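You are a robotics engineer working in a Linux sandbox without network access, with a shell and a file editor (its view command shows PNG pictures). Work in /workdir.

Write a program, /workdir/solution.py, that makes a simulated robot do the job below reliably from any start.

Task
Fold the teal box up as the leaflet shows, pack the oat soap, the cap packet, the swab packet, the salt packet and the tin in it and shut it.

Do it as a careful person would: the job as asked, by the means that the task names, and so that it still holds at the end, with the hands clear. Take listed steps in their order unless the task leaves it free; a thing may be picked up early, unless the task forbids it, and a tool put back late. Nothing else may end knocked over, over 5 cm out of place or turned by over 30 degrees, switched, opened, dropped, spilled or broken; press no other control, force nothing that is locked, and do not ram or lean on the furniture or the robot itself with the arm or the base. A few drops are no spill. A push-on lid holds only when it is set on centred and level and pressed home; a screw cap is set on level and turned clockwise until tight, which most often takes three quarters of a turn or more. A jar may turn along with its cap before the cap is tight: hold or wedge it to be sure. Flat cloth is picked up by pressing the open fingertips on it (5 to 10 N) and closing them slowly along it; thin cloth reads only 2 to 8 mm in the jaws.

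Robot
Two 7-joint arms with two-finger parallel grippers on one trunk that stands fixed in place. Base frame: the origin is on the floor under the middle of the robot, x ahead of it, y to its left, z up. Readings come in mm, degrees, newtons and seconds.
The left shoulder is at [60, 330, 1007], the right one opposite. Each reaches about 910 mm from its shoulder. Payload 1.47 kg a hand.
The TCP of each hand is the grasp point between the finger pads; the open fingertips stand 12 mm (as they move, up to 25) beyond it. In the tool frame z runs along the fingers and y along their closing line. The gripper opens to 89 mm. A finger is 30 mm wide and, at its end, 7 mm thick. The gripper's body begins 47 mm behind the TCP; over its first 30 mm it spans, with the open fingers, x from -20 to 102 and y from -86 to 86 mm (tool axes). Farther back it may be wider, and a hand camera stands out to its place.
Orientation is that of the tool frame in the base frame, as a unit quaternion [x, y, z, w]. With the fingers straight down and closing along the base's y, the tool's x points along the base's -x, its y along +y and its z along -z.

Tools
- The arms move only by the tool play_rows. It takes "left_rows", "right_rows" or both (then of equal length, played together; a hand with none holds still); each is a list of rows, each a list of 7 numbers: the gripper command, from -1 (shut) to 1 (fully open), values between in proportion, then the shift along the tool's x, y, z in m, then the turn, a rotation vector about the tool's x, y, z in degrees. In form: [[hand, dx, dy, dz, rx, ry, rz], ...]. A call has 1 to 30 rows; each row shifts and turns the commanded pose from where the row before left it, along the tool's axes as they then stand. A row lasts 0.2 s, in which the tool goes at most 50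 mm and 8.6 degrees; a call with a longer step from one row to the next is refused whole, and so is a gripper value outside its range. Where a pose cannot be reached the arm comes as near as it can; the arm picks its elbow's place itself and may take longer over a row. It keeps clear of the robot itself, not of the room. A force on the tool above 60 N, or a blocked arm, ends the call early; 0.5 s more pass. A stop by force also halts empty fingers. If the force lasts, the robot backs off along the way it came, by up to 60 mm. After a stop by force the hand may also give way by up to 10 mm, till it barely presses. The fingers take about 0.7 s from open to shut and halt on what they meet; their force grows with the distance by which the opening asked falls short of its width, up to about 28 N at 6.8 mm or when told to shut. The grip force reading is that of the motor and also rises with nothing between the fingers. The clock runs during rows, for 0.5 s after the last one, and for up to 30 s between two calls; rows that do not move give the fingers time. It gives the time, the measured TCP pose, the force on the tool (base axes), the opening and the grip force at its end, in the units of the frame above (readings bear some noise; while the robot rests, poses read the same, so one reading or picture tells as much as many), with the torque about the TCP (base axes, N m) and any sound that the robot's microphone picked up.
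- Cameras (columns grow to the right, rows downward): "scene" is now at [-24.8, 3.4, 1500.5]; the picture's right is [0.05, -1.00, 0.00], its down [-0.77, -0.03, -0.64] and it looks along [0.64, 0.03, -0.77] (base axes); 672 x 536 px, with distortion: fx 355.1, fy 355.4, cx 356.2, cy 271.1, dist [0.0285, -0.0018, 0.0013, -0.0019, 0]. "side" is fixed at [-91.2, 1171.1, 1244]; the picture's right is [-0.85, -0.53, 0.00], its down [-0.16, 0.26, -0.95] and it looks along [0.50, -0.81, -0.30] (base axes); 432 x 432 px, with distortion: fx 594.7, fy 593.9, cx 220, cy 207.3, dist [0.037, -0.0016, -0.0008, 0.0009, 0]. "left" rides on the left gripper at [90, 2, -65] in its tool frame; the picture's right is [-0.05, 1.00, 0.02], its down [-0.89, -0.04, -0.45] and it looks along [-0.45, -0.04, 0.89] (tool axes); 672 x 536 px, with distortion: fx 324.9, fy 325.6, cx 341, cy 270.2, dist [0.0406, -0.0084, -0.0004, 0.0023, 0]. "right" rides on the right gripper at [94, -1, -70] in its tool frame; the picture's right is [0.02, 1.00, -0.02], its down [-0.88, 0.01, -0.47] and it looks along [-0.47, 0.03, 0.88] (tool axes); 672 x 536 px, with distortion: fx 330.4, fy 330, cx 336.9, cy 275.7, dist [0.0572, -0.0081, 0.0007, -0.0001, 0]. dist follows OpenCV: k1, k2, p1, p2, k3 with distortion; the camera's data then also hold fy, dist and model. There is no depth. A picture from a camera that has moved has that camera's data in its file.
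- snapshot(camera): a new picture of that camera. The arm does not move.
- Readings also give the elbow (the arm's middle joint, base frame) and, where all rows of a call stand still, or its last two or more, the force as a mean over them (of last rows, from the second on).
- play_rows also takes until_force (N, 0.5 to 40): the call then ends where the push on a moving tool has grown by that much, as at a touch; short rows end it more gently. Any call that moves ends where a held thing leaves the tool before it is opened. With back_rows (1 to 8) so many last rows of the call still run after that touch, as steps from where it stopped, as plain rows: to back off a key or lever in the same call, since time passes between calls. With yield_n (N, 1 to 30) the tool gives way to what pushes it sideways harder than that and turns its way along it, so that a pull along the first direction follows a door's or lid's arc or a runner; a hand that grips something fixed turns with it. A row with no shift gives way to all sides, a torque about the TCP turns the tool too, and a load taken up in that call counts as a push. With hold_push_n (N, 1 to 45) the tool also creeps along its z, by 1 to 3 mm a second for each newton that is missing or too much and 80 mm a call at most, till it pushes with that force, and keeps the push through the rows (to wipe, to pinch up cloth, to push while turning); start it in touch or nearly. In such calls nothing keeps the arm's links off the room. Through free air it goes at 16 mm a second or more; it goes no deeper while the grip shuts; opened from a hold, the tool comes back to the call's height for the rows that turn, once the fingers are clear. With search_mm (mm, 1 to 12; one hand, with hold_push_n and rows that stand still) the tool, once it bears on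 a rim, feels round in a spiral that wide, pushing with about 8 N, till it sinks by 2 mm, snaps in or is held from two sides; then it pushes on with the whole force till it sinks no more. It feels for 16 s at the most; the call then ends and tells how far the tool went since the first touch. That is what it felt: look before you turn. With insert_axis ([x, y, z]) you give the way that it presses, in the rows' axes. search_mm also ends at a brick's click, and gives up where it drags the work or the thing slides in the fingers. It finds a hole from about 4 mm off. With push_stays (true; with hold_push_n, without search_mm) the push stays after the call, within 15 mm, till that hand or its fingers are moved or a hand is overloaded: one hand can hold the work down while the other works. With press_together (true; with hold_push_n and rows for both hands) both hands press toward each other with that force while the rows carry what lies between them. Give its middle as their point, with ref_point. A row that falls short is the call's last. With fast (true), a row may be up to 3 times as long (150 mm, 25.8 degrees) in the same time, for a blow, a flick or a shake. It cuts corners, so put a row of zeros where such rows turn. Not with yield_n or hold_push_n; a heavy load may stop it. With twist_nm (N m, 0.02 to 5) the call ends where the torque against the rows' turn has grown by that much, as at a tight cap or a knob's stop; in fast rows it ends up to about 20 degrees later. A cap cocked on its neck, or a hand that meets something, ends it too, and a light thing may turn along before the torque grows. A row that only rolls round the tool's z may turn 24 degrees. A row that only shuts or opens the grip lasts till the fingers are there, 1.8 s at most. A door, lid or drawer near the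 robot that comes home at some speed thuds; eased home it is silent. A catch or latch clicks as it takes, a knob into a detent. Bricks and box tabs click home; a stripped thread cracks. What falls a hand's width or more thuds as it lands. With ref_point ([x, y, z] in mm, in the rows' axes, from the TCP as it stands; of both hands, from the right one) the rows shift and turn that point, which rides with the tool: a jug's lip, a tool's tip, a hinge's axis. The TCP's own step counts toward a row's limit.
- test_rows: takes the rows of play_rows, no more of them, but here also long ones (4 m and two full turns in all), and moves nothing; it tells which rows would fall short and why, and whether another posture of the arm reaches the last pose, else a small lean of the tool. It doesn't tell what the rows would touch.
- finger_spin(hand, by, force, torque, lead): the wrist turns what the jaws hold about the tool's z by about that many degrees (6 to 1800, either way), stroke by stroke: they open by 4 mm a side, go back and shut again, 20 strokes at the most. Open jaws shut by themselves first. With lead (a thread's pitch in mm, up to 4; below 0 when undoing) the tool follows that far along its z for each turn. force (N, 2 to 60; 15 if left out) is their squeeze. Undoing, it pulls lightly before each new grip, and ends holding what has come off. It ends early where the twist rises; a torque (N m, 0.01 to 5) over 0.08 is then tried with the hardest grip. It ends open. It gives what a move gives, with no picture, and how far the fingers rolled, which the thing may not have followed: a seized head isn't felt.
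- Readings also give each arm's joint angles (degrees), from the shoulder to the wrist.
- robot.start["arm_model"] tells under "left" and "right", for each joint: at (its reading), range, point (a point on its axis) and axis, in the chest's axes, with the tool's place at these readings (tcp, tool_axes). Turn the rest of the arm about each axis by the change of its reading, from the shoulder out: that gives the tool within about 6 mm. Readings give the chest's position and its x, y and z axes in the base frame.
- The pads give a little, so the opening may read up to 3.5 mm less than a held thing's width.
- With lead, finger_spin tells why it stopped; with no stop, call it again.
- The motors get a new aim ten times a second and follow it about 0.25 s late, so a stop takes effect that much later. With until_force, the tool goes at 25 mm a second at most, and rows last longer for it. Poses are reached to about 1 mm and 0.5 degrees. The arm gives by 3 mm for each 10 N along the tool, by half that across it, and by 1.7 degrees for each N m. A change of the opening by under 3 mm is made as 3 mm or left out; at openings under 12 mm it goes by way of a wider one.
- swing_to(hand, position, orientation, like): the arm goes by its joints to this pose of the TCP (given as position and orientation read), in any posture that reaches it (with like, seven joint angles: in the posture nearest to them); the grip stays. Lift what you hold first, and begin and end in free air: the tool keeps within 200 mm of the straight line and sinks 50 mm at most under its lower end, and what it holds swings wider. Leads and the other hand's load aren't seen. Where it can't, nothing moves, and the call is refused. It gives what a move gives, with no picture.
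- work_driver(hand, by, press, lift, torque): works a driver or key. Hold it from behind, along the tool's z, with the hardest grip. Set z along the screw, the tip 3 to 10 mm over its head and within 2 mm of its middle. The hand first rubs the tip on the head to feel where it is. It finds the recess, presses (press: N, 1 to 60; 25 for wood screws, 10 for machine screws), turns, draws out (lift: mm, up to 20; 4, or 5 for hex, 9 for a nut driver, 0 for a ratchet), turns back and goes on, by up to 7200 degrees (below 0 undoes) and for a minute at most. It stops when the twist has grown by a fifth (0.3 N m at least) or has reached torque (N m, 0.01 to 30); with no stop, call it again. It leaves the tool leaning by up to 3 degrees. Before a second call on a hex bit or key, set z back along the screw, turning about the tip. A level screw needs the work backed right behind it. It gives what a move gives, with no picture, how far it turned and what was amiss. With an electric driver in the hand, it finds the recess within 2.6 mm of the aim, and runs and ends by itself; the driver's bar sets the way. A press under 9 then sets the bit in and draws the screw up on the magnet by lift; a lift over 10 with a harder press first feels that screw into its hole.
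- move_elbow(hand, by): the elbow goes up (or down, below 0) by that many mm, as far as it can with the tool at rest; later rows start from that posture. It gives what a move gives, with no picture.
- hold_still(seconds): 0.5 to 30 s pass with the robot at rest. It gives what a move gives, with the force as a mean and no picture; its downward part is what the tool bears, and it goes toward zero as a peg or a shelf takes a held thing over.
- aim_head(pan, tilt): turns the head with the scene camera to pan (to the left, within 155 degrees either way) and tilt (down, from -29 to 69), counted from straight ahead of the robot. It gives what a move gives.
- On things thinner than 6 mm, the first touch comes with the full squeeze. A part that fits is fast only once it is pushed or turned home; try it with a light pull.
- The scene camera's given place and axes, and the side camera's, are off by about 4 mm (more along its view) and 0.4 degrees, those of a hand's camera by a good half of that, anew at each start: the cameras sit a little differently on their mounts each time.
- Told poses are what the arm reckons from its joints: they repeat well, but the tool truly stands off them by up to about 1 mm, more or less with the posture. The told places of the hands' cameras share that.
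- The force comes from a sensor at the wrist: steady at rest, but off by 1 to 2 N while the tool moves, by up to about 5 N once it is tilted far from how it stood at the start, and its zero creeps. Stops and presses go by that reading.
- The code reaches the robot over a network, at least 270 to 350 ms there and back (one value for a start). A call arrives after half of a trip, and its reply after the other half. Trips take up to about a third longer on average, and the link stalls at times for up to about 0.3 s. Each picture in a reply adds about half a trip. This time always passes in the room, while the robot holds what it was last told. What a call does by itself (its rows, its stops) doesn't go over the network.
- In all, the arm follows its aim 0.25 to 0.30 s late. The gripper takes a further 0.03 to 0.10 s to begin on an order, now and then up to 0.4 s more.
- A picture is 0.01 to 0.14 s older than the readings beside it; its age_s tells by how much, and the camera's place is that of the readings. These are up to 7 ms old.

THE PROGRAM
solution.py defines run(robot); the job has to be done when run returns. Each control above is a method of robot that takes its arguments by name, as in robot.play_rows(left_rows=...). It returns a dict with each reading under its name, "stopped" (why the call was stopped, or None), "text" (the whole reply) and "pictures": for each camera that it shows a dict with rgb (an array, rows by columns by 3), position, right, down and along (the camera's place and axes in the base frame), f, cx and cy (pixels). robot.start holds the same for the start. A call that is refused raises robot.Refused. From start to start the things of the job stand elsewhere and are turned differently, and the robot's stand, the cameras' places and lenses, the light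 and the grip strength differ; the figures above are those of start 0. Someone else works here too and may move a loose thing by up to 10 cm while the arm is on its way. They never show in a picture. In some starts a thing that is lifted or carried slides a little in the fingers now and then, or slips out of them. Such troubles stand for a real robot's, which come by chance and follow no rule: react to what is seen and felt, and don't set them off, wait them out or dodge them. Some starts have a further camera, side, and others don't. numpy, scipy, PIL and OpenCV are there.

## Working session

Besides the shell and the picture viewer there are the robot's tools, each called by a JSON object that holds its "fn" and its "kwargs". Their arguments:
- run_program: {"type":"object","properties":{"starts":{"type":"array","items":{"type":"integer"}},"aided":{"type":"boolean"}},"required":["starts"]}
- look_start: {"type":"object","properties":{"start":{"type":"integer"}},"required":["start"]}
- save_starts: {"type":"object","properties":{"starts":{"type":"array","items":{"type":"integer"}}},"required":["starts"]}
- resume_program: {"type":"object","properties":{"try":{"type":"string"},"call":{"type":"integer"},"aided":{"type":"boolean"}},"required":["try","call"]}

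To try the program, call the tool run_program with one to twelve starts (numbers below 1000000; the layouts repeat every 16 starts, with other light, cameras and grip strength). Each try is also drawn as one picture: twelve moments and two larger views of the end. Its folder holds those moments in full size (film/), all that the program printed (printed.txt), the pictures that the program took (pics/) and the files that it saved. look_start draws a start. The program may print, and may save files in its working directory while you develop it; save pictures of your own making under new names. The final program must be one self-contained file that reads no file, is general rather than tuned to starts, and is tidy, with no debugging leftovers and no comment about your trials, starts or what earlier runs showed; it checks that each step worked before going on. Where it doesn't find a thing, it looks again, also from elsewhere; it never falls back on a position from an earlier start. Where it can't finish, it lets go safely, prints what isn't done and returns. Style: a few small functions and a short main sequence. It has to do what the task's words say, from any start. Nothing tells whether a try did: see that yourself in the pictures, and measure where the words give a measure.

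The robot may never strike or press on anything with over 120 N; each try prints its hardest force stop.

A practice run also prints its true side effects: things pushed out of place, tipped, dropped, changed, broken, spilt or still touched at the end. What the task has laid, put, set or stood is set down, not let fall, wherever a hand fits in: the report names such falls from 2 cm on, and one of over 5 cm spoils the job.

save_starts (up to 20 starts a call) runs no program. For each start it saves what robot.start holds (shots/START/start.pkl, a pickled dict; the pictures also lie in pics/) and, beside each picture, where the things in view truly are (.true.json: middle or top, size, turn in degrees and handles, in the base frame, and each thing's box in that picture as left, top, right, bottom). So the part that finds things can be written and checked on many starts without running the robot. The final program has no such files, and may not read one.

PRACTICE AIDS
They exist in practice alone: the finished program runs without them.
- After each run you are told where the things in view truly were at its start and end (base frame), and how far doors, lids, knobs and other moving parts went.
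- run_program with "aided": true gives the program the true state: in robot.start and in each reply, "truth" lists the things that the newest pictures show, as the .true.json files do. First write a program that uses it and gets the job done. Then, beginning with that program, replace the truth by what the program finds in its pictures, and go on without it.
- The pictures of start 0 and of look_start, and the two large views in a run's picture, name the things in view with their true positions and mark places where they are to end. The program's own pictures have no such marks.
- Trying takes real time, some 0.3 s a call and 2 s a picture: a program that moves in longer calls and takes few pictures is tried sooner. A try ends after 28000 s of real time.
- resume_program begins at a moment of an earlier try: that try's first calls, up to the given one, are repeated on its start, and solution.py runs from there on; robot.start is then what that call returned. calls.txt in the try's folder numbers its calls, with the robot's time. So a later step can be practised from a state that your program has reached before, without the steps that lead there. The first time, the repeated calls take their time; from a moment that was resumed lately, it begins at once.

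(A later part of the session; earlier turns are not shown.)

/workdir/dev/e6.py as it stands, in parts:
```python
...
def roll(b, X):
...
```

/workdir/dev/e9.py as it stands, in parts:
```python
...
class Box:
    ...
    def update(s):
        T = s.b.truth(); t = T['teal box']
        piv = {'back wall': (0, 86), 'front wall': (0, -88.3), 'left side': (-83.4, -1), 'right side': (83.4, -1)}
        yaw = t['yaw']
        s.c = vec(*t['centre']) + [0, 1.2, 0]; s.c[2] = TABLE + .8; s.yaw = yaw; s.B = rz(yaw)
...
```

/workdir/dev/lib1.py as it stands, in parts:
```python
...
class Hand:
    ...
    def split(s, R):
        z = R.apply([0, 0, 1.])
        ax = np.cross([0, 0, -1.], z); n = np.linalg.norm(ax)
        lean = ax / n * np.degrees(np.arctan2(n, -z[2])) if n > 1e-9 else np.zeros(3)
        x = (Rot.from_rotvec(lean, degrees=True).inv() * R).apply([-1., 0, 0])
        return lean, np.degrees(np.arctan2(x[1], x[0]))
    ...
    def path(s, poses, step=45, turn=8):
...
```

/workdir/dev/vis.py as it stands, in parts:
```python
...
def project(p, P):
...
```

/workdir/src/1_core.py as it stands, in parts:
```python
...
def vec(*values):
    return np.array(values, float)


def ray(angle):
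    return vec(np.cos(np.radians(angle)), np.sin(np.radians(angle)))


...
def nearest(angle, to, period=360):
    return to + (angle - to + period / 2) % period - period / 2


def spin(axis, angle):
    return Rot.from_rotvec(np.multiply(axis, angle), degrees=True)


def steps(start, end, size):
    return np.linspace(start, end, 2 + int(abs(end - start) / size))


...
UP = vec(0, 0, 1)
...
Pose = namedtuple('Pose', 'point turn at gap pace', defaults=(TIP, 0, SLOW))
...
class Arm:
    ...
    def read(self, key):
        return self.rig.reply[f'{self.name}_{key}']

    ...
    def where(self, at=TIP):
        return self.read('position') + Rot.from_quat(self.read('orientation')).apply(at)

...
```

View /workdir/tmp/a.png

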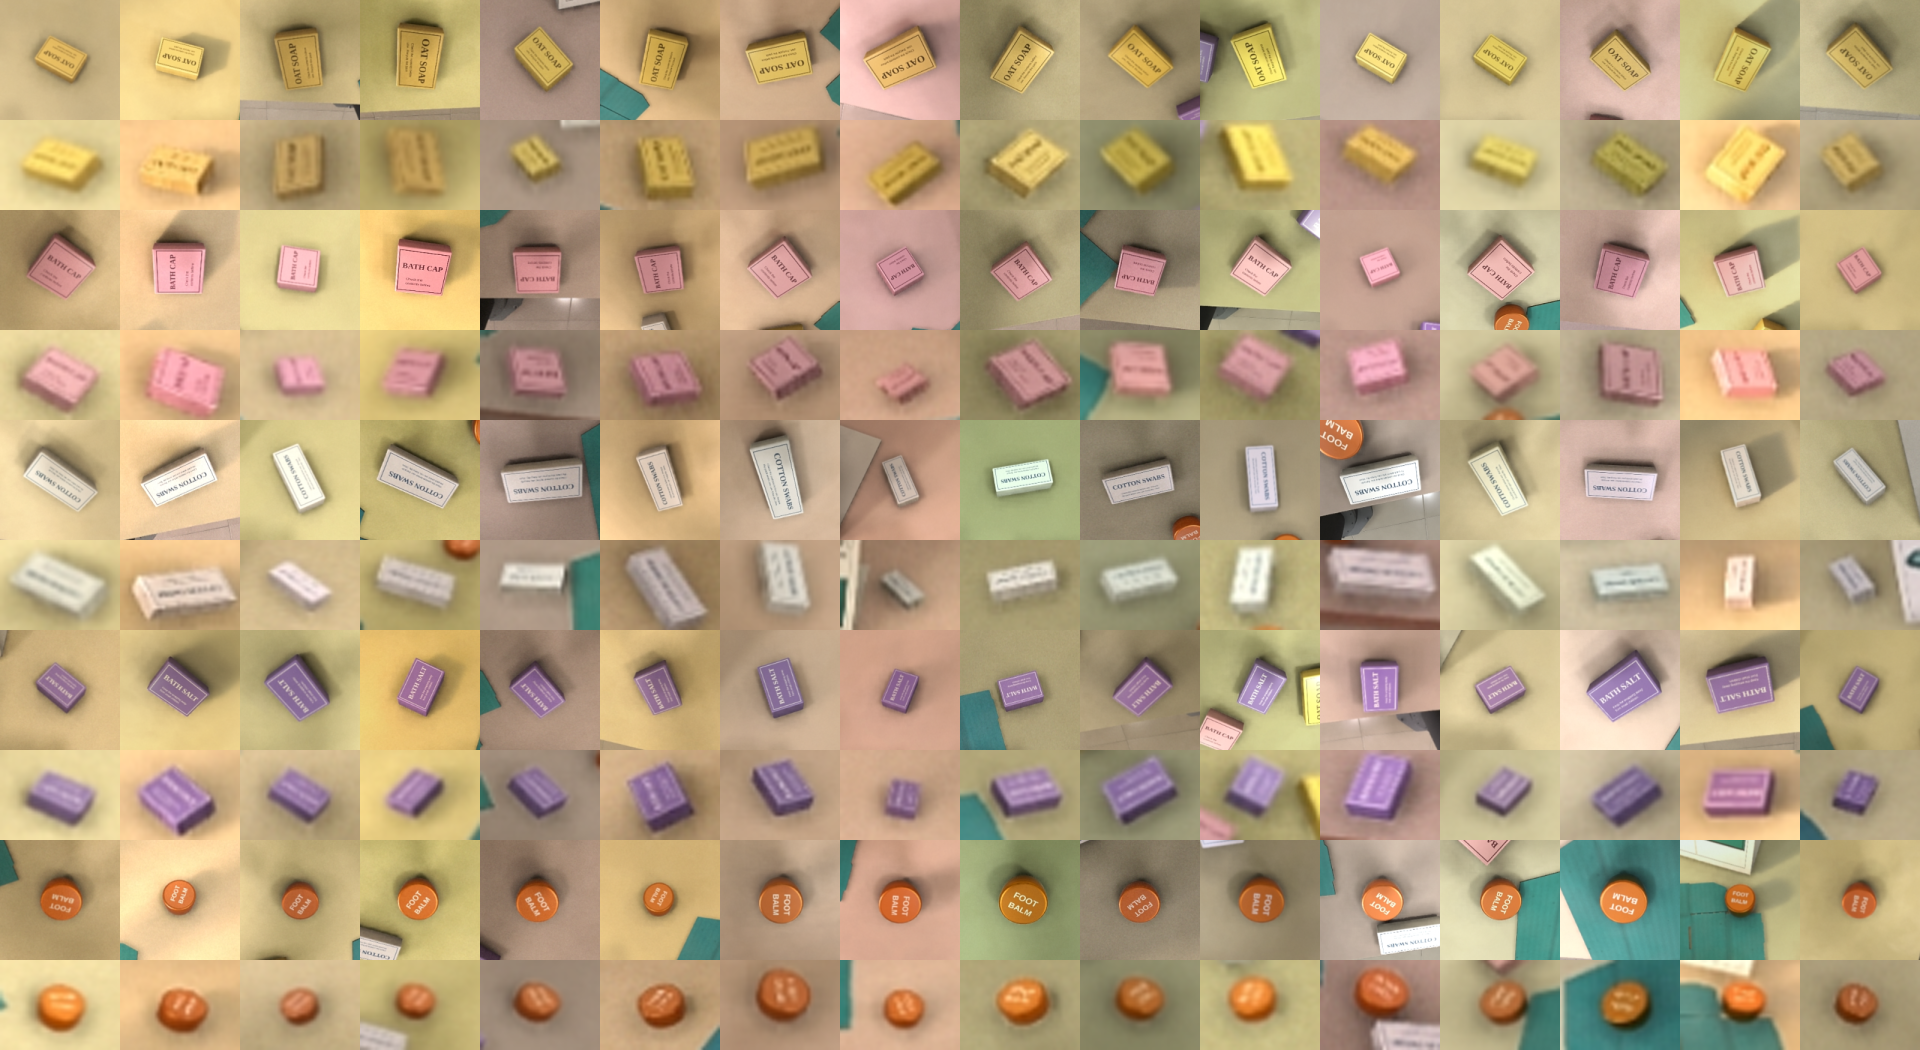

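{"fn": "save_starts", "kwargs": {"starts": [100,101,102,103,104,105,106,107,108,109,110,111,112,113,114,115,116,117,118,119]}}

```text
shots/100: start.pkl, pics/000_scene.true.json, pics/000_right.true.json, pics/000_left.true.json, pics/000_side.true.json
shots/101: start.pkl, pics/000_scene.true.json, pics/000_right.true.json, pics/000_left.true.json, pics/000_side.true.json
shots/102: start.pkl, pics/000_scene.true.json, pics/000_right.true.json, pics/000_left.true.json, pics/000_side.true.json
shots/103: start.pkl, pics/000_scene.true.json, pics/000_right.true.json, pics/000_left.true.json, pics/000_side.true.json
shots/104: start.pkl, pics/000_scene.true.json, pics/000_right.true.json, pics/000_left.true.json, pics/000_side.true.json
shots/105: start.pkl, pics/000_scene.true.json, pics/000_right.true.json, pics/000_left.true.json, pics/000_side.true.json
shots/106: start.pkl, pics/000_scene.true.json, pics/000_right.true.json, pics/000_left.true.json, pics/000_side.true.json
shots/107: start.pkl, pics/000_scene.true.json, pics/000_right.true.json, pics/000_left.true.json, pics/000_side.true.json
shots/108: start.pkl, pics/000_scene.true.json, pics/000_right.true.json, pics/000_left.true.json, pics/000_side.true.json
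shots/109: start.pkl, pics/000_scene.true.json, pics/000_right.true.json, pics/000_left.true.json, pics/000_side.true.json
shots/110: start.pkl, pics/000_scene.true.json, pics/000_right.true.json, pics/000_left.true.json, pics/000_side.true.json
shots/111: start.pkl, pics/000_scene.true.json, pics/000_right.true.json, pics/000_left.true.json, pics/000_side.true.json
shots/112: start.pkl, pics/000_scene.true.json, pics/000_right.true.json, pics/000_left.true.json, pics/000_side.true.json
shots/113: start.pkl, pics/000_scene.true.json, pics/000_right.true.json, pics/000_left.true.json, pics/000_side.true.json
shots/114: start.pkl, pics/000_scene.true.json, pics/000_right.true.json, pics/000_left.true.json, pics/000_side.true.json
shots/115: start.pkl, pics/000_scene.true.json, pics/000_right.true.json, pics/000_left.true.json, pics/000_side.true.json
shots/116: start.pkl, pics/000_scene.true.json, pics/000_right.true.json, pics/000_left.true.json, pics/000_side.true.json
shots/117: start.pkl, pics/000_scene.true.json, pics/000_right.true.json, pics/000_left.true.json, pics/000_side.true.json
shots/118: start.pkl, pics/000_scene.true.json, pics/000_right.true.json, pics/000_left.true.json, pics/000_side.true.json
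shots/119: start.pkl, pics/000_scene.true.json, pics/000_right.true.json, pics/000_left.true.json, pics/000_side.true.json
```

```bash
cd /workdir && cat > tmp/m3.py <<'E'
import sys,glob; sys.path.insert(0,'dev')
from vis import *
names=('oat soap', 'cap packet', 'swab packet', 'salt packet', 'tin')
col=[(0,170,200),(200,100,255),(90,90,90),(200,0,120),(0,100,255)]
im=np.full((600,1800,3),255,np.uint8)
def ch(c): c=np.array(c,float); s=c.sum(); return np.array([(c[0]-c[2])/s, (2*c[1]-c[0]-c[2])/s])
def add(p,t,i,hand):
    c=np.array(t['centre'])+[0,0,9]
    g=np.array([(x,y,0) for x in range(-14,15,2) for y in range(-14,15,2)])
    ring=np.array([(60*np.cos(a),60*np.sin(a),-19) for a in np.arange(0,6.28,.1)])
    out=[]
    for q in (g,ring):
        u=project(p,c+q).round().astype(int)
        if u.min()<0 or u[:,0].max()>671 or u[:,1].max()>535: return
        out.append(np.median(p['rgb'][u[:,1],u[:,0]],0))
    for k,v in enumerate((ch(out[0]),ch(out[0]/out[1]),ch(out[1]))):
        cv2.circle(im,(int(250+600*k+v[0]*600),int(300-v[1]*600)),3,col[i],1 if hand else -1)
for n in range(16):
    D=pickle.load(open(f'data/s{n}.pkl','rb'))
    for i,nm in enumerate(names):
        d=[d for d in D if d['tag']==nm][0]; add(d['pic'],d['truth'][nm],i,1); add(D[0]['pic'],d['truth'][nm],i,0)
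for k in range(3):
    for v in np.arange(-.4,.55,.1):
        cv2.line(im,(int(250+600*k+v*600),295),(int(250+600*k+v*600),305),0); cv2.line(im,(245+600*k,int(300-v*600)),(255+600*k,int(300-v*600)),0)
cv2.imwrite('tmp/a.png',im)
E
python3 tmp/m3.py; head -c 600 shots/100/pics/000_scene.true.json
```

```text
{"time_s": 0.0, "things": [{"name": "teal box", "centre": [592.0, -180.0, 738.0], "size": [167.0, 174.0, 2.0], "yaw": 9.0, "tilt": 0, "foot_top_z": [737.0, 739.0], "box": [290, 235, 360, 288]}, {"name": "oat soap", "centre": [724.0, 234.0, 747.0], "size": [60.0, 40.0, 20.0], "yaw": -143.0, "tilt": 0, "foot_top_z": [737.0, 757.0], "box": [180, 239, 202, 259]}, {"name": "teal box inside", "top": [591.0, -179.0, 739.0], "size": [141.0, 141.0], "yaw": 9.0}, {"name": "cap packet", "centre": [424.0, -362.0, 746.0], "size": [50.0, 50.0, 18.0], "yaw": 85.0, "tilt": 0, "foot_top_z": [737.0, 755.0], "bo
```

View /workdir/tmp/a.png

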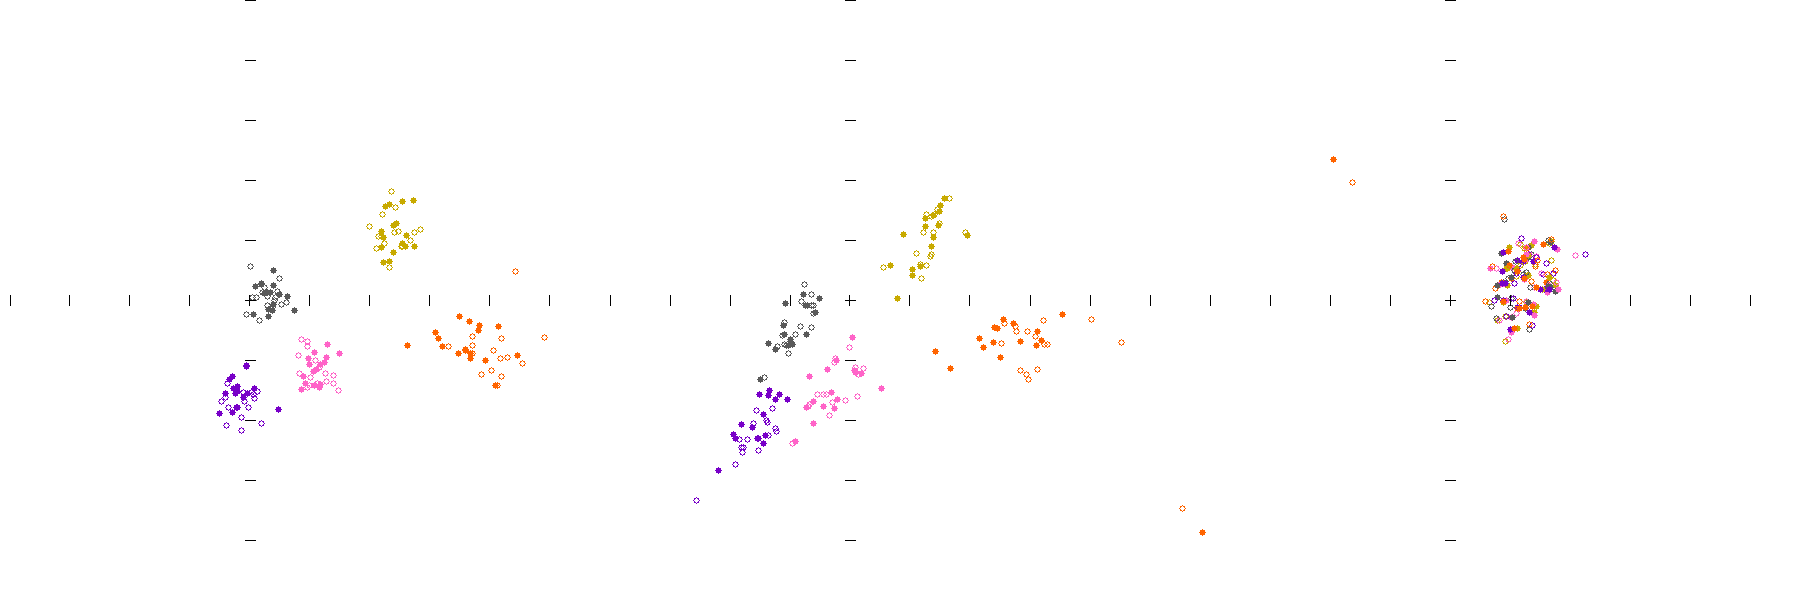

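```bash
cd /workdir && cat > tmp/m4.py <<'E'
import sys,glob; sys.path.insert(0,'dev')
from vis import *
def g(n,tag): 
    D=pickle.load(open(f'data/s{n}.pkl','rb')); return [d for d in D if d['tag']==tag][0]['pic']['rgb'][:,:,::-1]
cv2.imwrite('tmp/a.png',np.vstack([np.hstack([g(7,'scene'),g(7,'swab packet'),g(7,'blank')]),np.hstack([g(14,'scene'),g(14,'tin'),g(15,'swab packet')])]))
print([t['name'] for t in json.load(open('shots/103/pics/000_scene.true.json'))['things']])
E
python3 tmp/m4.py
```

```text
['teal box', 'oat soap', 'teal box inside', 'cap packet', 'swab packet', 'salt packet', 'tin', 'teal box left back ear', 'teal box left lid wing', 'teal box left side', 'teal box left front ear', 'teal box back wall', 'teal box inner wall', 'teal box wall top', 'teal box lid', 'teal box front wall']
```

View /workdir/tmp/a.png

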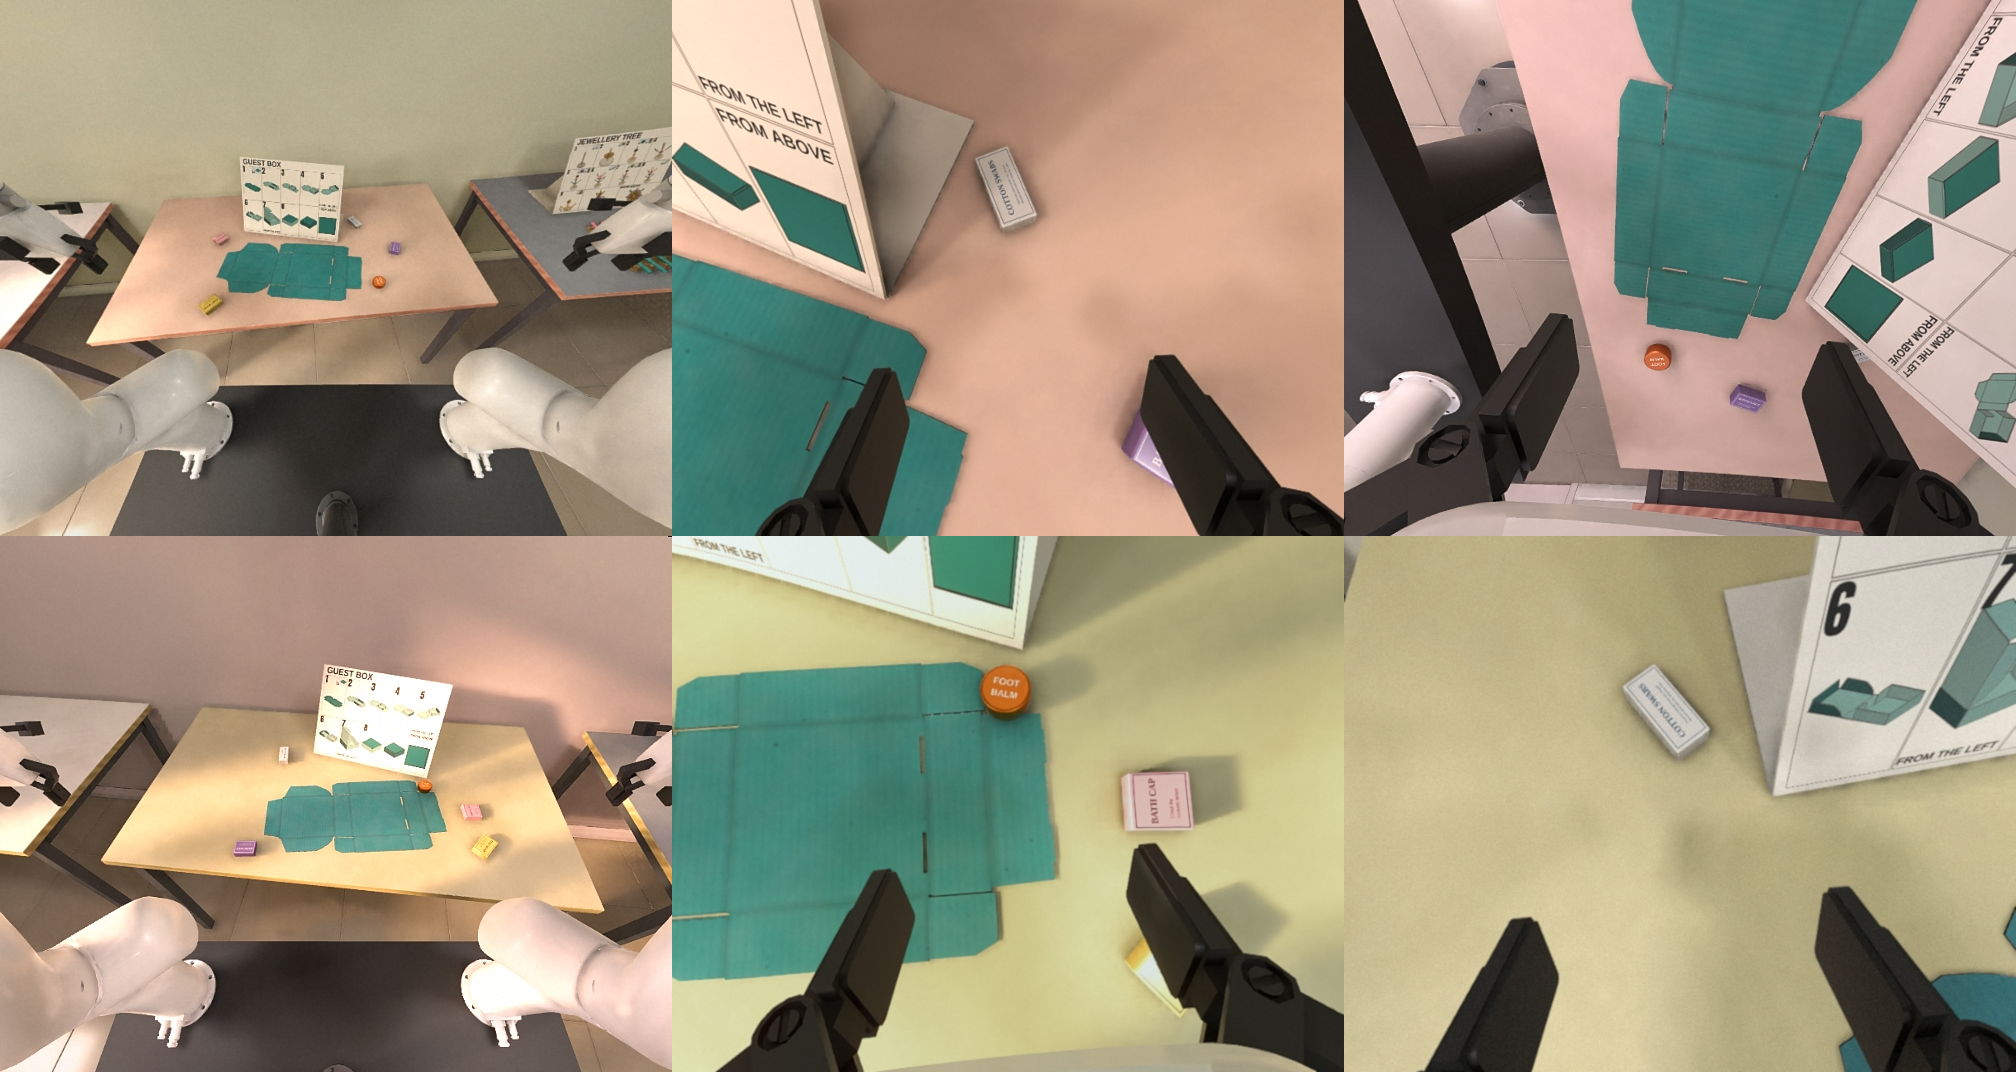

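```bash
cd /workdir && cat > src/2_vision.py <<'E'


# ---------------------------------------------------------------- cameras

TEAL = (-.3, .2)            # colours as (red - blue, 2 green - red - blue) / brightness
WHITE = (.035, .005)


class Frame(namedtuple('Frame', 'origin yaw flip', defaults=(0, 1))):
    """A level frame; with flip -1 its y axis is mirrored."""

    @property
    def axes(self):
        return spin(UP, self.yaw).as_matrix() * (1, self.flip, 1)

    def world(self, points):
        return self.origin + np.asarray(points, float) @ self.axes.T

    def local(self, points):
        return (points - self.origin) @ self.axes

    def moved(self, shift, turn=0):
        return Frame(self.world(shift), self.yaw + self.flip * turn, self.flip)

    def pose(self, point, turn, *details, **more):
        turn = Rot.from_matrix(self.axes @ turn.as_matrix() * (1, self.flip, 1))
        return Pose(self.world(point), turn, *details, **more)

    def grid(self, xs, ys):
        return self.world(np.stack(np.meshgrid(xs, ys, 0, indexing='ij'), -1)[:, :, 0])


class View:
    """A picture, with its camera's geometry corrected by the mount's error."""

    def __init__(self, picture, mount_error):
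        self.picture, self.mount_error = picture, mount_error
        self.rgb = cv2.GaussianBlur(picture['rgb'].astype(np.float32), (0, 0), .7)
        red, green, blue = cv2.split(self.rgb + 1)
        self.tint = np.dstack([red - blue, 2 * green - red - blue]) / (red + green + blue)[..., None]

    def likeness(self, colour, spread):
        return np.clip(1 - np.linalg.norm(self.tint - np.float32(colour), axis=2) / spread, 0, 1)

    def project(self, points):
        camera = self.picture
        axes = spin(self.mount_error[3:], 1).as_matrix() @ vec(camera['right'], camera['down'], camera['along'])
        seen = (points - camera['position']) @ axes.T + self.mount_error[:3]
        flat = seen[..., :2] / np.maximum(seen[..., 2:], 1)
        k1, k2, p1, p2, _ = camera['dist']
        square = np.minimum((flat ** 2).sum(-1, keepdims=True), 3)
        scale = 1 + k1 * square + k2 * square ** 2 + 2 * np.clip(flat, -2, 2) @ vec([p2], [p1])
        return (flat * scale + square * (p2, p1)) * (camera['f'], camera['fy']) + (camera['cx'], camera['cy'])

    def sample(self, image, points):
        return pick(image, self.project(points))

    def cover(self, faces):
        """The part of the picture that these faces take up."""
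        mask = np.zeros(self.rgb.shape[:2], np.float32)
        for face in faces:
            cv2.fillPoly(mask, [np.int32(np.clip(self.project(face), -5000, 5000) * 16)], 1, shift=4)
        return mask


def pick(image, pixels):
    return cv2.remap(image, np.float32(np.clip(pixels, -9, 9999)), None, cv2.INTER_LINEAR,
                     borderMode=cv2.BORDER_REPLICATE)


def rectangle(length, width):
    return vec((1, 1, 0), (-1, 1, 0), (-1, -1, 0), (1, -1, 0)) * (length / 2, width / 2, 0)


def rim(faces, spacing):
    """Points along the faces' edges, and the edges' directions there."""
    edges = [(a, b - a) for face in faces for a, b in zip(face, np.roll(face, -1, 0))]
    marks = [(a + f * run, run / np.linalg.norm(run)) for a, run in edges
             for f in steps(0, 1, spacing / np.linalg.norm(run))[1:-1]]
    return np.swapaxes(marks, 0, 1)


def match(plan, cell, outline, yaws, border):
    """Per cell of a top view: how well the outline stands out there, and at which yaw."""
    half = int((np.linalg.norm(outline, axis=1).max() + border) / cell) + 1
    scores = []
    for yaw in yaws:
        inside = np.zeros((2 * half + 1,) * 2, np.uint8)
        corners = spin(UP, yaw).apply(outline)[:, 1::-1] / cell + half
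        cv2.fillPoly(inside, [np.int32(corners * 16)], 1, shift=4)
        around = (cv2.distanceTransform(1 - inside, cv2.DIST_L2, 3) * cell <= border) - inside
        scores.append(cv2.filter2D(plan, -1, inside / inside.sum() - around / around.sum()))
    return np.max(scores, 0), np.asarray(yaws)[np.argmax(scores, 0)]


def best(scores):
    return np.unravel_index(np.argmax(scores), np.shape(scores))


def trace(view, image, frame, faces, reach):
    """Points of the faces' silhouette, its normals, and where the image falls off along them."""
    points, runs = rim(faces, 4)
    pixels = view.project(frame.world(points))
    normals = (view.project(frame.world(points + runs)) - pixels) @ vec((0, 1), (-1, 0))
    normals /= np.linalg.norm(normals, axis=1, keepdims=True) + 1e-9
    offsets = np.arange(-reach - 2, reach + 2.1, .25)
    cover = pick(view.cover(map(frame.world, faces)), pixels[:, None] + normals[:, None] * vec([-2.5], [2.5]))
    facing = cover[:, 0] - cover[:, 1]
    normals *= np.sign(facing)[:, None]
    profile = pick(image, pixels[:, None] + normals[:, None] * offsets[:, None])
    falls = profile[:, :-12] - profile[:, 12:] + profile[:, 4:-8] - profile[:, 8:-4]
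    found = offsets[6:-6][falls.argmax(1)]
    good = (abs(facing) > .9) & (abs(found) < reach) & np.all((pixels > 4) & (pixels < vec(*image.shape[::-1]) - 5), 1)
    good &= falls.max(1) > .3 * np.percentile(image, 99.5)
    return points[good], normals[good], (pixels + found[:, None] * normals)[good]


def misfits(views, traces, frame):
    return np.concatenate([((view.project(frame.world(points)) - found) * normals).sum(1)
                           for view, (points, normals, found) in zip(views, traces)])


def align(views, images, frame, faces, mounts=(), find_height=False):
    """The frame in which the faces fit the views, and how many rim points agree.

    The mount errors that are given are adjusted along with it.
    """
    def apply(guess):
        for mount, error in zip(mounts, guess[4:].reshape(-1, 6)):
            mount[:] = error * (2.5, 2.5, 2.5, .25, .25, .25)
        return frame.moved(guess[:3] * (1, 1, find_height), guess[3])

    def residuals(guess):
        return np.concatenate([np.arctan(misfits(views, traces, apply(guess))), .05 * guess[:4], 1.5 * guess[4:]])

    guess = np.zeros(4 + 6 * len(mounts))
    for reach in 16, 8, 4, 2.5:
        traces = [trace(view, image, frame, faces, reach) for view, image in zip(views, images)]
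        guess = least_squares(residuals, np.r_[0, 0, 0, 0, guess[4:]], method='lm', ftol=1e-4).x
        frame = apply(guess)
    return frame, int((abs(misfits(views, traces, frame)) < 1.5).sum())
E
cat > src/3_box.py <<'E'


# ---------------------------------------------------------------- the box

CARD = 1.6
Panel = namedtuple('Panel', 'parent hinge out length corners')


def panel(parent, hinge, out, *profile):
    """A panel of the flat blank; its profile is (depth, from, to) from the hinge outward."""
    frame = Frame(vec(*hinge, 0), out)
    corners = [(depth, start, 0) for depth, start, _ in profile] + [(depth, end, 0) for depth, _, end in profile[::-1]]
    return Panel(parent, frame.origin, out, profile[-1][0], frame.world(corners))


def mirrored(right, parent):
    return Panel(parent, right.hinge * (-1, 1, 1), 180 - right.out, right.length, right.corners * (-1, 1, 1))


PANELS = {
    'floor': panel(None, (0, -88.3), 90, (0, -83.4, 83.4), (174.3, -83.4, 83.4)),
    'far side': panel('floor', (83.4, 0), 0, (0, -85.8, 83.6), (53.1, -85.8, 83.6)),
    'far front ear': panel('far side', (83.4, -85.8), -90, (0, 2.6, 51.6), (38, 2.6, 51.6), (58, 2.6, 41.6)),
    'far back ear': panel('far side', (83.4, 83.6), 90, (0, -51.6, -2.6), (38, -51.6, -2.6), (58, -41.6, -2.6)),
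    'front wall': panel('floor', (0, -88.3), -90, (0, -83.4, 83.4), (54, -83.4, 83.4)),
    'wall top': panel('front wall', (0, -142.3), -90, (0, -81, 81), (4.9, -81, 81)),
    'inner wall': panel('wall top', (0, -147.2), -90, (0, -81, 81), (51, -81, 81)),
    'back wall': panel('floor', (0, 86), 90, (0, -83.4, 83.4), (54.1, -83.4, 83.4)),
    'lid': panel('back wall', (0, 140.1), 90, (0, -80.3, 80.3), (166.7, -80.3, 80.3)),
    'far wing': panel('lid', (80.3, 0), 0, (0, 146, 303), (10, 148, 299.3), (19, 153, 296), (30, 167, 292),
                      (46.2, 197, 286)),
    'flap': panel('lid', (0, 306.8), 90, (0, -75, 75), (46.2, -64, 64)),
}
PANELS.update({name.replace('far', 'near'): mirrored(far, far.parent.replace('far', 'near'))
               for name, far in PANELS.items() if 'far' in name})


def folded(name, points, angles):
    """Where points of a panel of the flat blank get to with the creases at these angles."""
    while name != 'floor':
        part = PANELS[name]
        points = part.hinge + spin(vec(*ray(part.out - 90), 0), angles.get(name, 0)).apply(points - part.hinge)
        name = part.parent
    return points


def box_faces(angles):
    return [folded(name, part.corners, angles) for name, part in PANELS.items()]


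def tealness(view):
    return np.maximum(np.minimum(view.rgb[..., 1], view.rgb[..., 2]) - view.rgb[..., 0], -25) + 25


def find_blank(view):
    """The rough place of the flat blank, on whichever level its size fits."""
    teal, finds = np.float32(view.tint[..., 0] < -.12), []
    outline = cv2.convexHull(np.float32(np.vstack(box_faces({}))[:, :2]))[:, 0] @ np.eye(2, 3)
    for height in range(660, 841, 20):
        grid = Frame(height * UP).grid(np.arange(100, 1100, 6), np.arange(-700, 700, 6))
        scores, yaws = match(view.sample(teal, grid), 6, outline, range(-180, 180, 3), 25)
        spot = best(scores)
        finds.append((scores[spot], tuple(grid[spot]), yaws[spot]))
    score, origin, yaw = max(finds)
    return Frame(vec(*origin), nearest(yaw, 0, 180), 1 if abs(yaw) < 90 else -1), score
E
python3 - <<'E'
import re
s=open('/workdir/src/2_vision.py').read()
s=s.replace('''def match(plan, cell, outline, yaws, border):
    """Per cell of a top view: how well the outline stands out there, and at which yaw."""
    half = int((np.linalg.norm(outline, axis=1).max() + border) / cell) + 1''','''def match(plan, cell, faces, yaws, border):
    """Per cell of a top view: how well the faces stand out there, and at which yaw."""
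    half = int((np.linalg.norm(np.vstack(faces), axis=1).max() + border) / cell) + 1''')
s=s.replace('''        corners = spin(UP, yaw).apply(outline)[:, 1::-1] / cell + half
        cv2.fillPoly(inside, [np.int32(corners * 16)], 1, shift=4)''','''        for face in faces:
            corners = spin(UP, yaw).apply(face)[:, 1::-1] / cell + half
            cv2.fillPoly(inside, [np.int32(corners * 16)], 1, shift=4)''')
open('/workdir/src/2_vision.py','w').write(s)
s=open('/workdir/src/3_box.py').read()
s=s.replace("    outline = cv2.convexHull(np.float32(np.vstack(box_faces({}))[:, :2]))[:, 0] @ np.eye(2, 3)\n","").replace("6, outline,","6, box_faces({}),")
open('/workdir/src/3_box.py','w').write(s)
E
cat > dev/off.py <<'E'
import glob, pickle, time, json, sys
for f in sorted(glob.glob('/workdir/src/*.py')): exec(compile(open(f).read(), f, 'exec'))
np.set_printoptions(suppress=True, precision=1, linewidth=200)
NAMES=('oat soap', 'cap packet', 'swab packet', 'salt packet', 'tin')
def survey(n):
    D = pickle.load(open(f'/workdir/data/s{n}.pkl', 'rb'))
    M = {c: np.zeros(6) for c in ('left', 'right', 'scene')}
    for d in D: d['view'] = View(d['pic'], M[d['cam']])
    return D, M, D[0]['truth']
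E
cat > tmp/t1.py <<'E'
exec(open('dev/off.py').read())
out={}
for n in range(16):
    D,M,T=survey(n); t0=time.time()
    fr,sc=find_blank(D[0]['view']); t1=time.time()
    tb=T['teal box']; true=(vec(*tb['centre'])+vec(*1.2*ray(tb['yaw']+90),0)+T['teal box inside']['top']-.8*UP)/2
    V=[d['view'] for d in D if d['tag'] in('scene','blank')]
    f1,c1=align(V[:1],[tealness(V[0])],fr,box_faces({}),(),True)
    f2,c2=align(V,[tealness(v) for v in V],f1,box_faces({}),list(M.values()),True)
    print(n,round(sc,2),fr.origin-true,round(nearest(fr.yaw-tb['yaw'],0,180),1),'|',f1.origin-true,c1,'|',f2.origin-true,round(nearest(f2.yaw-tb['yaw'],0,180),1),f2.flip,c2,M['left'],round(t1-t0,1),round(time.time()-t1,1))
    out[n]=(tuple(f2),M)
pickle.dump(out,open('data/cal.pkl','wb'))
E
python3 tmp/t1.py
```

```text
0 0.91 [ 14.8   1.  -24.1] 0.0 | [ 2.8  0.9 -7.1] 381 | [-1.   0.1  1.2] -0.0 1 1530 [ 0.4 -0.2  2.3  0.   0.1 -0. ] 3.4 0.5
1 0.9 [ 12.8  -6.6 -26.1] 0.0 | [-2.  -1.9 -5.6] 377 | [-0.3 -0.2  3.5] 0.1 1 1468 [-2.2 -2.6  8.6  0.4  0.1 -0.1] 3.3 0.5
2 0.91 [  7.8   2.  -20.1] -1.0 | [ 1.7  1.1 -5. ] 376 | [ 0.1 -0.8 -1.9] -0.2 1 1485 [-0.4  2.1  6.   0.1 -0.1 -0.1] 3.4 0.5
3 0.9 [  7.3   1.9 -10.1] 0.0 | [ 7.8  3.4 -6.3] 380 | [ 0.4 -1.4  0.1] 0.0 1 1404 [ 1.2  1.1 -2.2  0.4  0.1  0. ] 3.4 0.5
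4 0.92 [ 18.6   0.9 -18.1] 0.0 | [0.7 4.3 6.8] 378 | [-1.  -0.3  6.8] -0.5 1 1389 [ 2.5  1.2 -3.   0.1  0.2  0. ] 3.5 0.5
5 0.93 [  4.8  -0.1 -10.1] 0.0 | [-2.7 -3.7 -1.5] 380 | [ 0.4 -0.4 -0.3] -0.3 1 1526 [-0.7 -1.   7.   0.3  0.1 -0.1] 3.5 0.5
6 0.91 [ 18.8  -2.  -19.1] -1.0 | [ 9.  -2.7  0.1] 384 | [-1.3  0.4 -2. ] 0.4 -1 1317 [-0.  -0.   1.8  0.1 -0.1 -0.1] 3.6 0.6
7 0.9 [ 20.9   2.9 -38.1] 2.0 | [  2.   -4.6 -16.3] 377 | [-2.4 -1.1  1.6] 0.1 1 1494 [-1.5 -0.4  1.3  0.1  0.1 -0.3] 3.5 0.5
8 0.91 [-1.8 -9.1  1.9] -1.0 | [ 0.2 -5.3  3.6] 379 | [-0.7 -0.8  4.1] -0.2 1 1517 [ 1.5 -0.5 -2.7  0.1  0.  -0.1] 3.3 0.4
9 0.93 [ 10.2  -2.  -11.1] 0.0 | [ 3.6 -0.5  3.8] 378 | [ 0.2 -0.8  0.8] 0.0 1 1552 [ 2.  -1.7  1.   0.3  0.   0. ] 3.3 0.5
10 0.91 [12.9  5.1 -5.1] -1.0 | [6.7 6.1 2.7] 379 | [-0.3  0.4  2.8] -0.9 1 1481 [ 1.6 -0.2  0.9  0.3  0.3 -0.8] 3.5 0.5
11 0.93 [16.9 -2.1 -7.1] -1.0 | [ 7.4 -0.1  6.9] 379 | [-0.6 -0.2  6.3] -0.2 1 1525 [-0.8 -5.3  4.2  0.1 -0.   0.3] 3.4 0.5
12 0.91 [ 6.  -3.1 -7.1] 1.0 | [ 2.5 -5.9  0.2] 383 | [-0.7  0.4  1.5] -0.6 1 1496 [ 1.  -0.3  0.7  0.1  0.  -0.1] 3.4 0.4
13 0.91 [ 2.1 -7.1  0.9] 1.0 | [-1.4 -8.2  3.5] 382 | [ 0.4 -0.3  2.4] 0.5 1 1438 [ 2.5  0.1 -0.2  0.4  0.2  0.1] 3.3 0.5
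14 0.42 [ 48.   72.9 -79.1] 3.0 | [ 11.8   0.5 -12.3] 299 | [ 0.2 -0.5  0.5] -0.3 1 1452 [-0.3 -3.   0.2  0.2 -0.   0. ] 3.3 0.5
15 0.92 [5.8 9.  0.9] 1.0 | [-2.5  6.6  7.9] 378 | [-0.7 -0.   1.9] -0.3 1 1515 [ 0.  -1.9 -2.   0.3 -0.  -0. ] 3.4 0.5
```

```bash
cd /workdir && cat > tmp/t2.py <<'E'
exec(open('dev/off.py').read())
C=pickle.load(open('data/cal.pkl','rb'))
allp=[]
for n in range(16):
    D,M,T=survey(n); fr=Frame(*C[n][0])
    for k in M: M[k][:]=C[n][1][k]
    tb=T['teal box']; true=(vec(*tb['centre'])+vec(*1.2*ray(tb['yaw']+90),0)+T['teal box inside']['top']-.8*UP)/2
    DD=[d for d in D if d['tag'] in('scene','blank')]; V=[d['view'] for d in DD]
    tr=[trace(v,tealness(v),fr,box_faces({}),2.5) for v in V]
    r0=[np.median(abs(misfits([v],[t],fr))) for v,t in zip(V,tr)]
    def res(g):
        f=fr.moved((g[0],g[1],true[2]-fr.origin[2]),g[2])
        for i,k in enumerate(M): M[k][:]=g[8+6*i:14+6*i]*(2.5,2.5,2.5,.25,.25,.25)
        out=[((v.project(f.world(p*(1+g[3]/100,1+g[4]/100,1)))-fo)*no).sum(1)+g[5+list(M).index(d['cam'])] for d,v,(p,no,fo) in zip(DD,V,tr)]
        return np.r_[np.arctan(np.concatenate(out)),1.5*g[8:]]
    g=least_squares(res,np.zeros(26),method='lm').x
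    print(n,tb['size'],np.round(vec(*r0)*10,1),'->',round(np.median(abs(res(g)))*10,1),'scale%',g[3:5],'bias',g[5:8],M['left'],M['right'],M['scene'])
E
python3 tmp/t2.py; python3 - <<'E'
import pickle
for n in (0,4,5,11):
    T=pickle.load(open(f'/workdir/data/s{n}.pkl','rb'))[-1]['truth']
    print(n,{k[9:]:v.get('size') for k,v in T.items() if 'box' in k})
    print(T['teal box lid'])
E
```

```text
0 [167.0, 174.0, 2.0] [2.5 2.5 5.  2.5 2.5] -> 2.8 scale% [0.5 0.7] bias [-0.5 -0.4 -0.8] [ 0.8  0.2  2.1  0.   0.1 -0. ] [ 1.3 -0.4 -1.2  0.4  0.  -0.1] [ 0.3  0.7  2.3 -0.  -0.   0.1]
1 [167.0, 174.0, 2.0] [2.5 2.5 2.5 2.5 2.5] -> 2.3 scale% [1.4 1.6] bias [-0.8 -0.4 -1. ] [-1.8 -1.3  8.5  0.4  0.   0. ] [-1.7 -1.6 -1.   0.1  0.1 -0.1] [-0.   1.6  1.3 -0.2  0.  -0.1]
2 [167.0, 174.0, 2.0] [2.5 2.5 2.5 2.5 2.5] -> 2.4 scale% [-0.1  0.1] bias [-0.2 -0.  -0.4] [-0.1  1.5  6.8  0.1 -0.1 -0.2] [-1.   1.6 -3.7  0.2 -0.   0.1] [-0.5  0.2 -1.  -0.1 -0.  -0. ]
3 [167.0, 174.0, 2.0] [2.5 2.5 5.  2.5 5. ] -> 2.7 scale% [0.8 1. ] bias [-1.1 -0.6 -1. ] [ 1.   0.7 -2.7  0.3  0.1  0. ] [-2.  -0.4 -0.9  0.2 -0.2  0.1] [-2.4 -0.4  1.5  0.1 -0.2 -0.1]
4 [167.0, 174.0, 2.0] [2.5 2.5 2.5 2.5 2.5] -> 2.4 scale% [1.4 1.4] bias [ 0.1 -0.2 -0.3] [ 2.5  3.  -3.4  0.1  0.2  0.1] [-2.1  0.3  0.9  0.1 -0.1  0. ] [-0.4 -1.1  1.8  0.3 -0.2  0.2]
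5 [167.0, 174.0, 2.0] [2.5 2.5 2.5 2.5 2.5] -> 2.6 scale% [0.5 0.8] bias [-1.  -0.4 -0.4] [-1.2 -0.5  5.6  0.3  0.1 -0.2] [ 1.2  2.  -4.6  0.1  0.1 -0. ] [ 0.5  1.2 -0.4 -0.1  0.1  0.1]
6 [167.0, 174.0, 2.0] [2.5 2.5 2.5 5.  2.5] -> 2.7 scale% [-0.5 -0.2] bias [ 0.1  0.  -0.3] [-0.4 -0.1  2.3  0.2 -0.  -0.1] [ 0.3  1.7 -1.1 -0.1 -0.2 -0.2] [ 0.6 -2.7  0.2  0.4  0.2  0.1]
7 [167.0, 174.0, 2.0] [2.5 2.5 2.5 5.  2.5] -> 2.6 scale% [0.9 0.8] bias [-0.3 -0.4 -0.9] [-1.4 -0.6  2.2  0.1  0.1 -0.3] [ 0.9  1.   4.3  0.  -0.  -0.2] [ 1.3  1.5  0.6 -0.3  0.2 -0.5]
8 [167.0, 174.0, 2.0] [2.5 5.  2.5 5.  5. ] -> 3.1 scale% [0.7 0.9] bias [ 0.3 -0.3 -0.4] [ 1.7  0.8 -2.6  0.1  0.  -0.1] [ 0.8  2.7  1.   0.  -0.   0. ] [ 1.  -0.5  0.5  0.1  0.2  0. ]
9 [167.0, 174.0, 2.0] [2.5 2.5 5.  2.5 2.5] -> 2.4 scale% [0.2 0.4] bias [-0.3  0.  -0.2] [ 1.6 -1.   0.3  0.3  0.1  0. ] [-1.5  2.6  0.1  0.2  0.1  0.2] [ 0.2 -1.4 -0.2  0.2 -0.  -0. ]
10 [167.0, 174.0, 2.0] [2.5 2.5 2.5 2.5 2.5] -> 2.6 scale% [0.8 0.8] bias [-0.  -0.  -0.6] [ 1.7  0.3  1.2  0.3  0.3 -0.8] [ 0.  -0.3 -4.2  0.1  0.5 -0.6] [ 1.1 -1.1  0.3  0.2 -0.3 -0.7]
11 [167.0, 174.0, 2.0] [2.5 2.5 2.5 2.5 2.5] -> 2.5 scale% [1.  1.1] bias [-0.6  0.5 -0.6] [-0.7 -3.   0.7  0.1  0.   0.2] [ 1.2 -0.1 -0.3  0.1 -0.   0.1] [ 0.  -2.2  1.1  0.4 -0.  -0.1]
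12 [167.0, 174.0, 2.0] [2.5 2.5 2.5 2.5 2.5] -> 2.7 scale% [0.5 0.4] bias [-0.1 -0.3 -0.4] [ 1.  -0.   0.7  0.1  0.1 -0.1] [ 0.5  2.7 -0.9  0.2 -0.1  0.1] [ 1.8 -0.5 -0.   0.1  0.2 -0.2]
13 [167.0, 174.0, 2.0] [2.5 2.5 2.5 2.5 2.5] -> 2.5 scale% [0.4 0.6] bias [-0.1 -0.1  0. ] [ 2.5  1.1 -0.7  0.5  0.2  0.1] [ 0.2  2.7  1.9  0.1 -0.1  0. ] [ 1.8  0.5  0.5  0.   0.3 -0.2]
14 [167.0, 174.0, 2.0] [5.  2.5 2.5 2.5 2.5] -> 2.5 scale% [0.5 0.9] bias [-0.2 -0.1 -0.8] [-0.2 -2.3  1.1  0.4 -0.   0. ] [ 0.7  3.5 -0.2  0.1  0.  -0.1] [ 0.2 -0.6 -0.   0.1  0.1  0.1]
15 [167.0, 174.0, 2.0] [2.5 2.5 2.5 2.5 2.5] -> 2.0 scale% [0.8 0.7] bias [-0.2 -0.9 -0. ] [ 0.2 -1.7 -1.3  0.3 -0.  -0.1] [-1.1  0.9  2.3  0.1 -0.2 -0.1] [-2.1 -0.5 -0.4  0.2 -0.3 -0. ]
0 {'': [167.0, 174.0, 2.0], 'inside': [141.0, 141.0], 'lid flap': None, 'back wall': None, 'left back ear': None, 'right back ear': None, 'left side': None, 'right side': None, 'lid': None, 'front wall': None, 'left lid wing': None, 'right lid wing': None, 'inner wall': None, 'left front ear': None, 'wall top': None, 'right front ear': None}
{'name': 'teal box lid', 'centre': [481.0, 224.0, 744.0], 'moves': 'turns', 'axis': [0.89, 0.46, 0.0], 'pivot': [519.0, 150.0, 744.0], 'now': 0.0, 'shut_open': [90.0, 0.0]}
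4 {'': [167.0, 174.0, 2.0], 'inside': [141.0, 141.0], 'back wall': None, 'left back ear': None, 'left side': None, 'right back ear': None, 'right side': None, 'lid': None, 'left lid wing': None, 'front wall': None, 'right lid wing': None, 'lid flap': None, 'left front ear': None, 'wall top': None, 'inner wall': None, 'right front ear': None}
{'name': 'teal box lid', 'centre': [557.0, 42.0, 738.0], 'moves': 'turns', 'axis': [0.99, 0.15, 0.0], 'pivot': [570.0, -41.0, 738.0], 'now': 0.0, 'shut_open': [90.0, 0.0]}
5 {'': [167.0, 174.0, 2.0], 'inside': [141.0, 141.0], 'back wall': None, 'left back ear': None, 'right back ear': None, 'left side': None, 'right side': None, 'lid': None, 'left lid wing': None, 'front wall': None, 'right lid wing': None, 'lid flap': None, 'right front ear': None, 'wall top': None, 'inner wall': None, 'left front ear': None}
{'name': 'teal box lid', 'centre': [572.0, 216.0, 750.0], 'moves': 'turns', 'axis': [0.93, -0.36, 0.0], 'pivot': [542.0, 138.0, 750.0], 'now': 0.0, 'shut_open': [90.0, 0.0]}
11 {'': [167.0, 174.0, 2.0], 'inside': [141.0, 141.0], 'left side': None, 'left back ear': None, 'back wall': None, 'left lid wing': None, 'left front ear': None, 'lid': None, 'front wall': None, 'right back ear': None, 'right side': None, 'lid flap': None, 'right lid wing': None, 'inner wall': None, 'wall top': None, 'right front ear': None}
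{'name': 'teal box lid', 'centre': [667.0, 55.0, 747.0], 'moves': 'turns', 'axis': [0.98, -0.2, 0.0], 'pivot': [651.0, -26.0, 747.0], 'now': 0.0, 'shut_open': [90.0, 0.0]}
```

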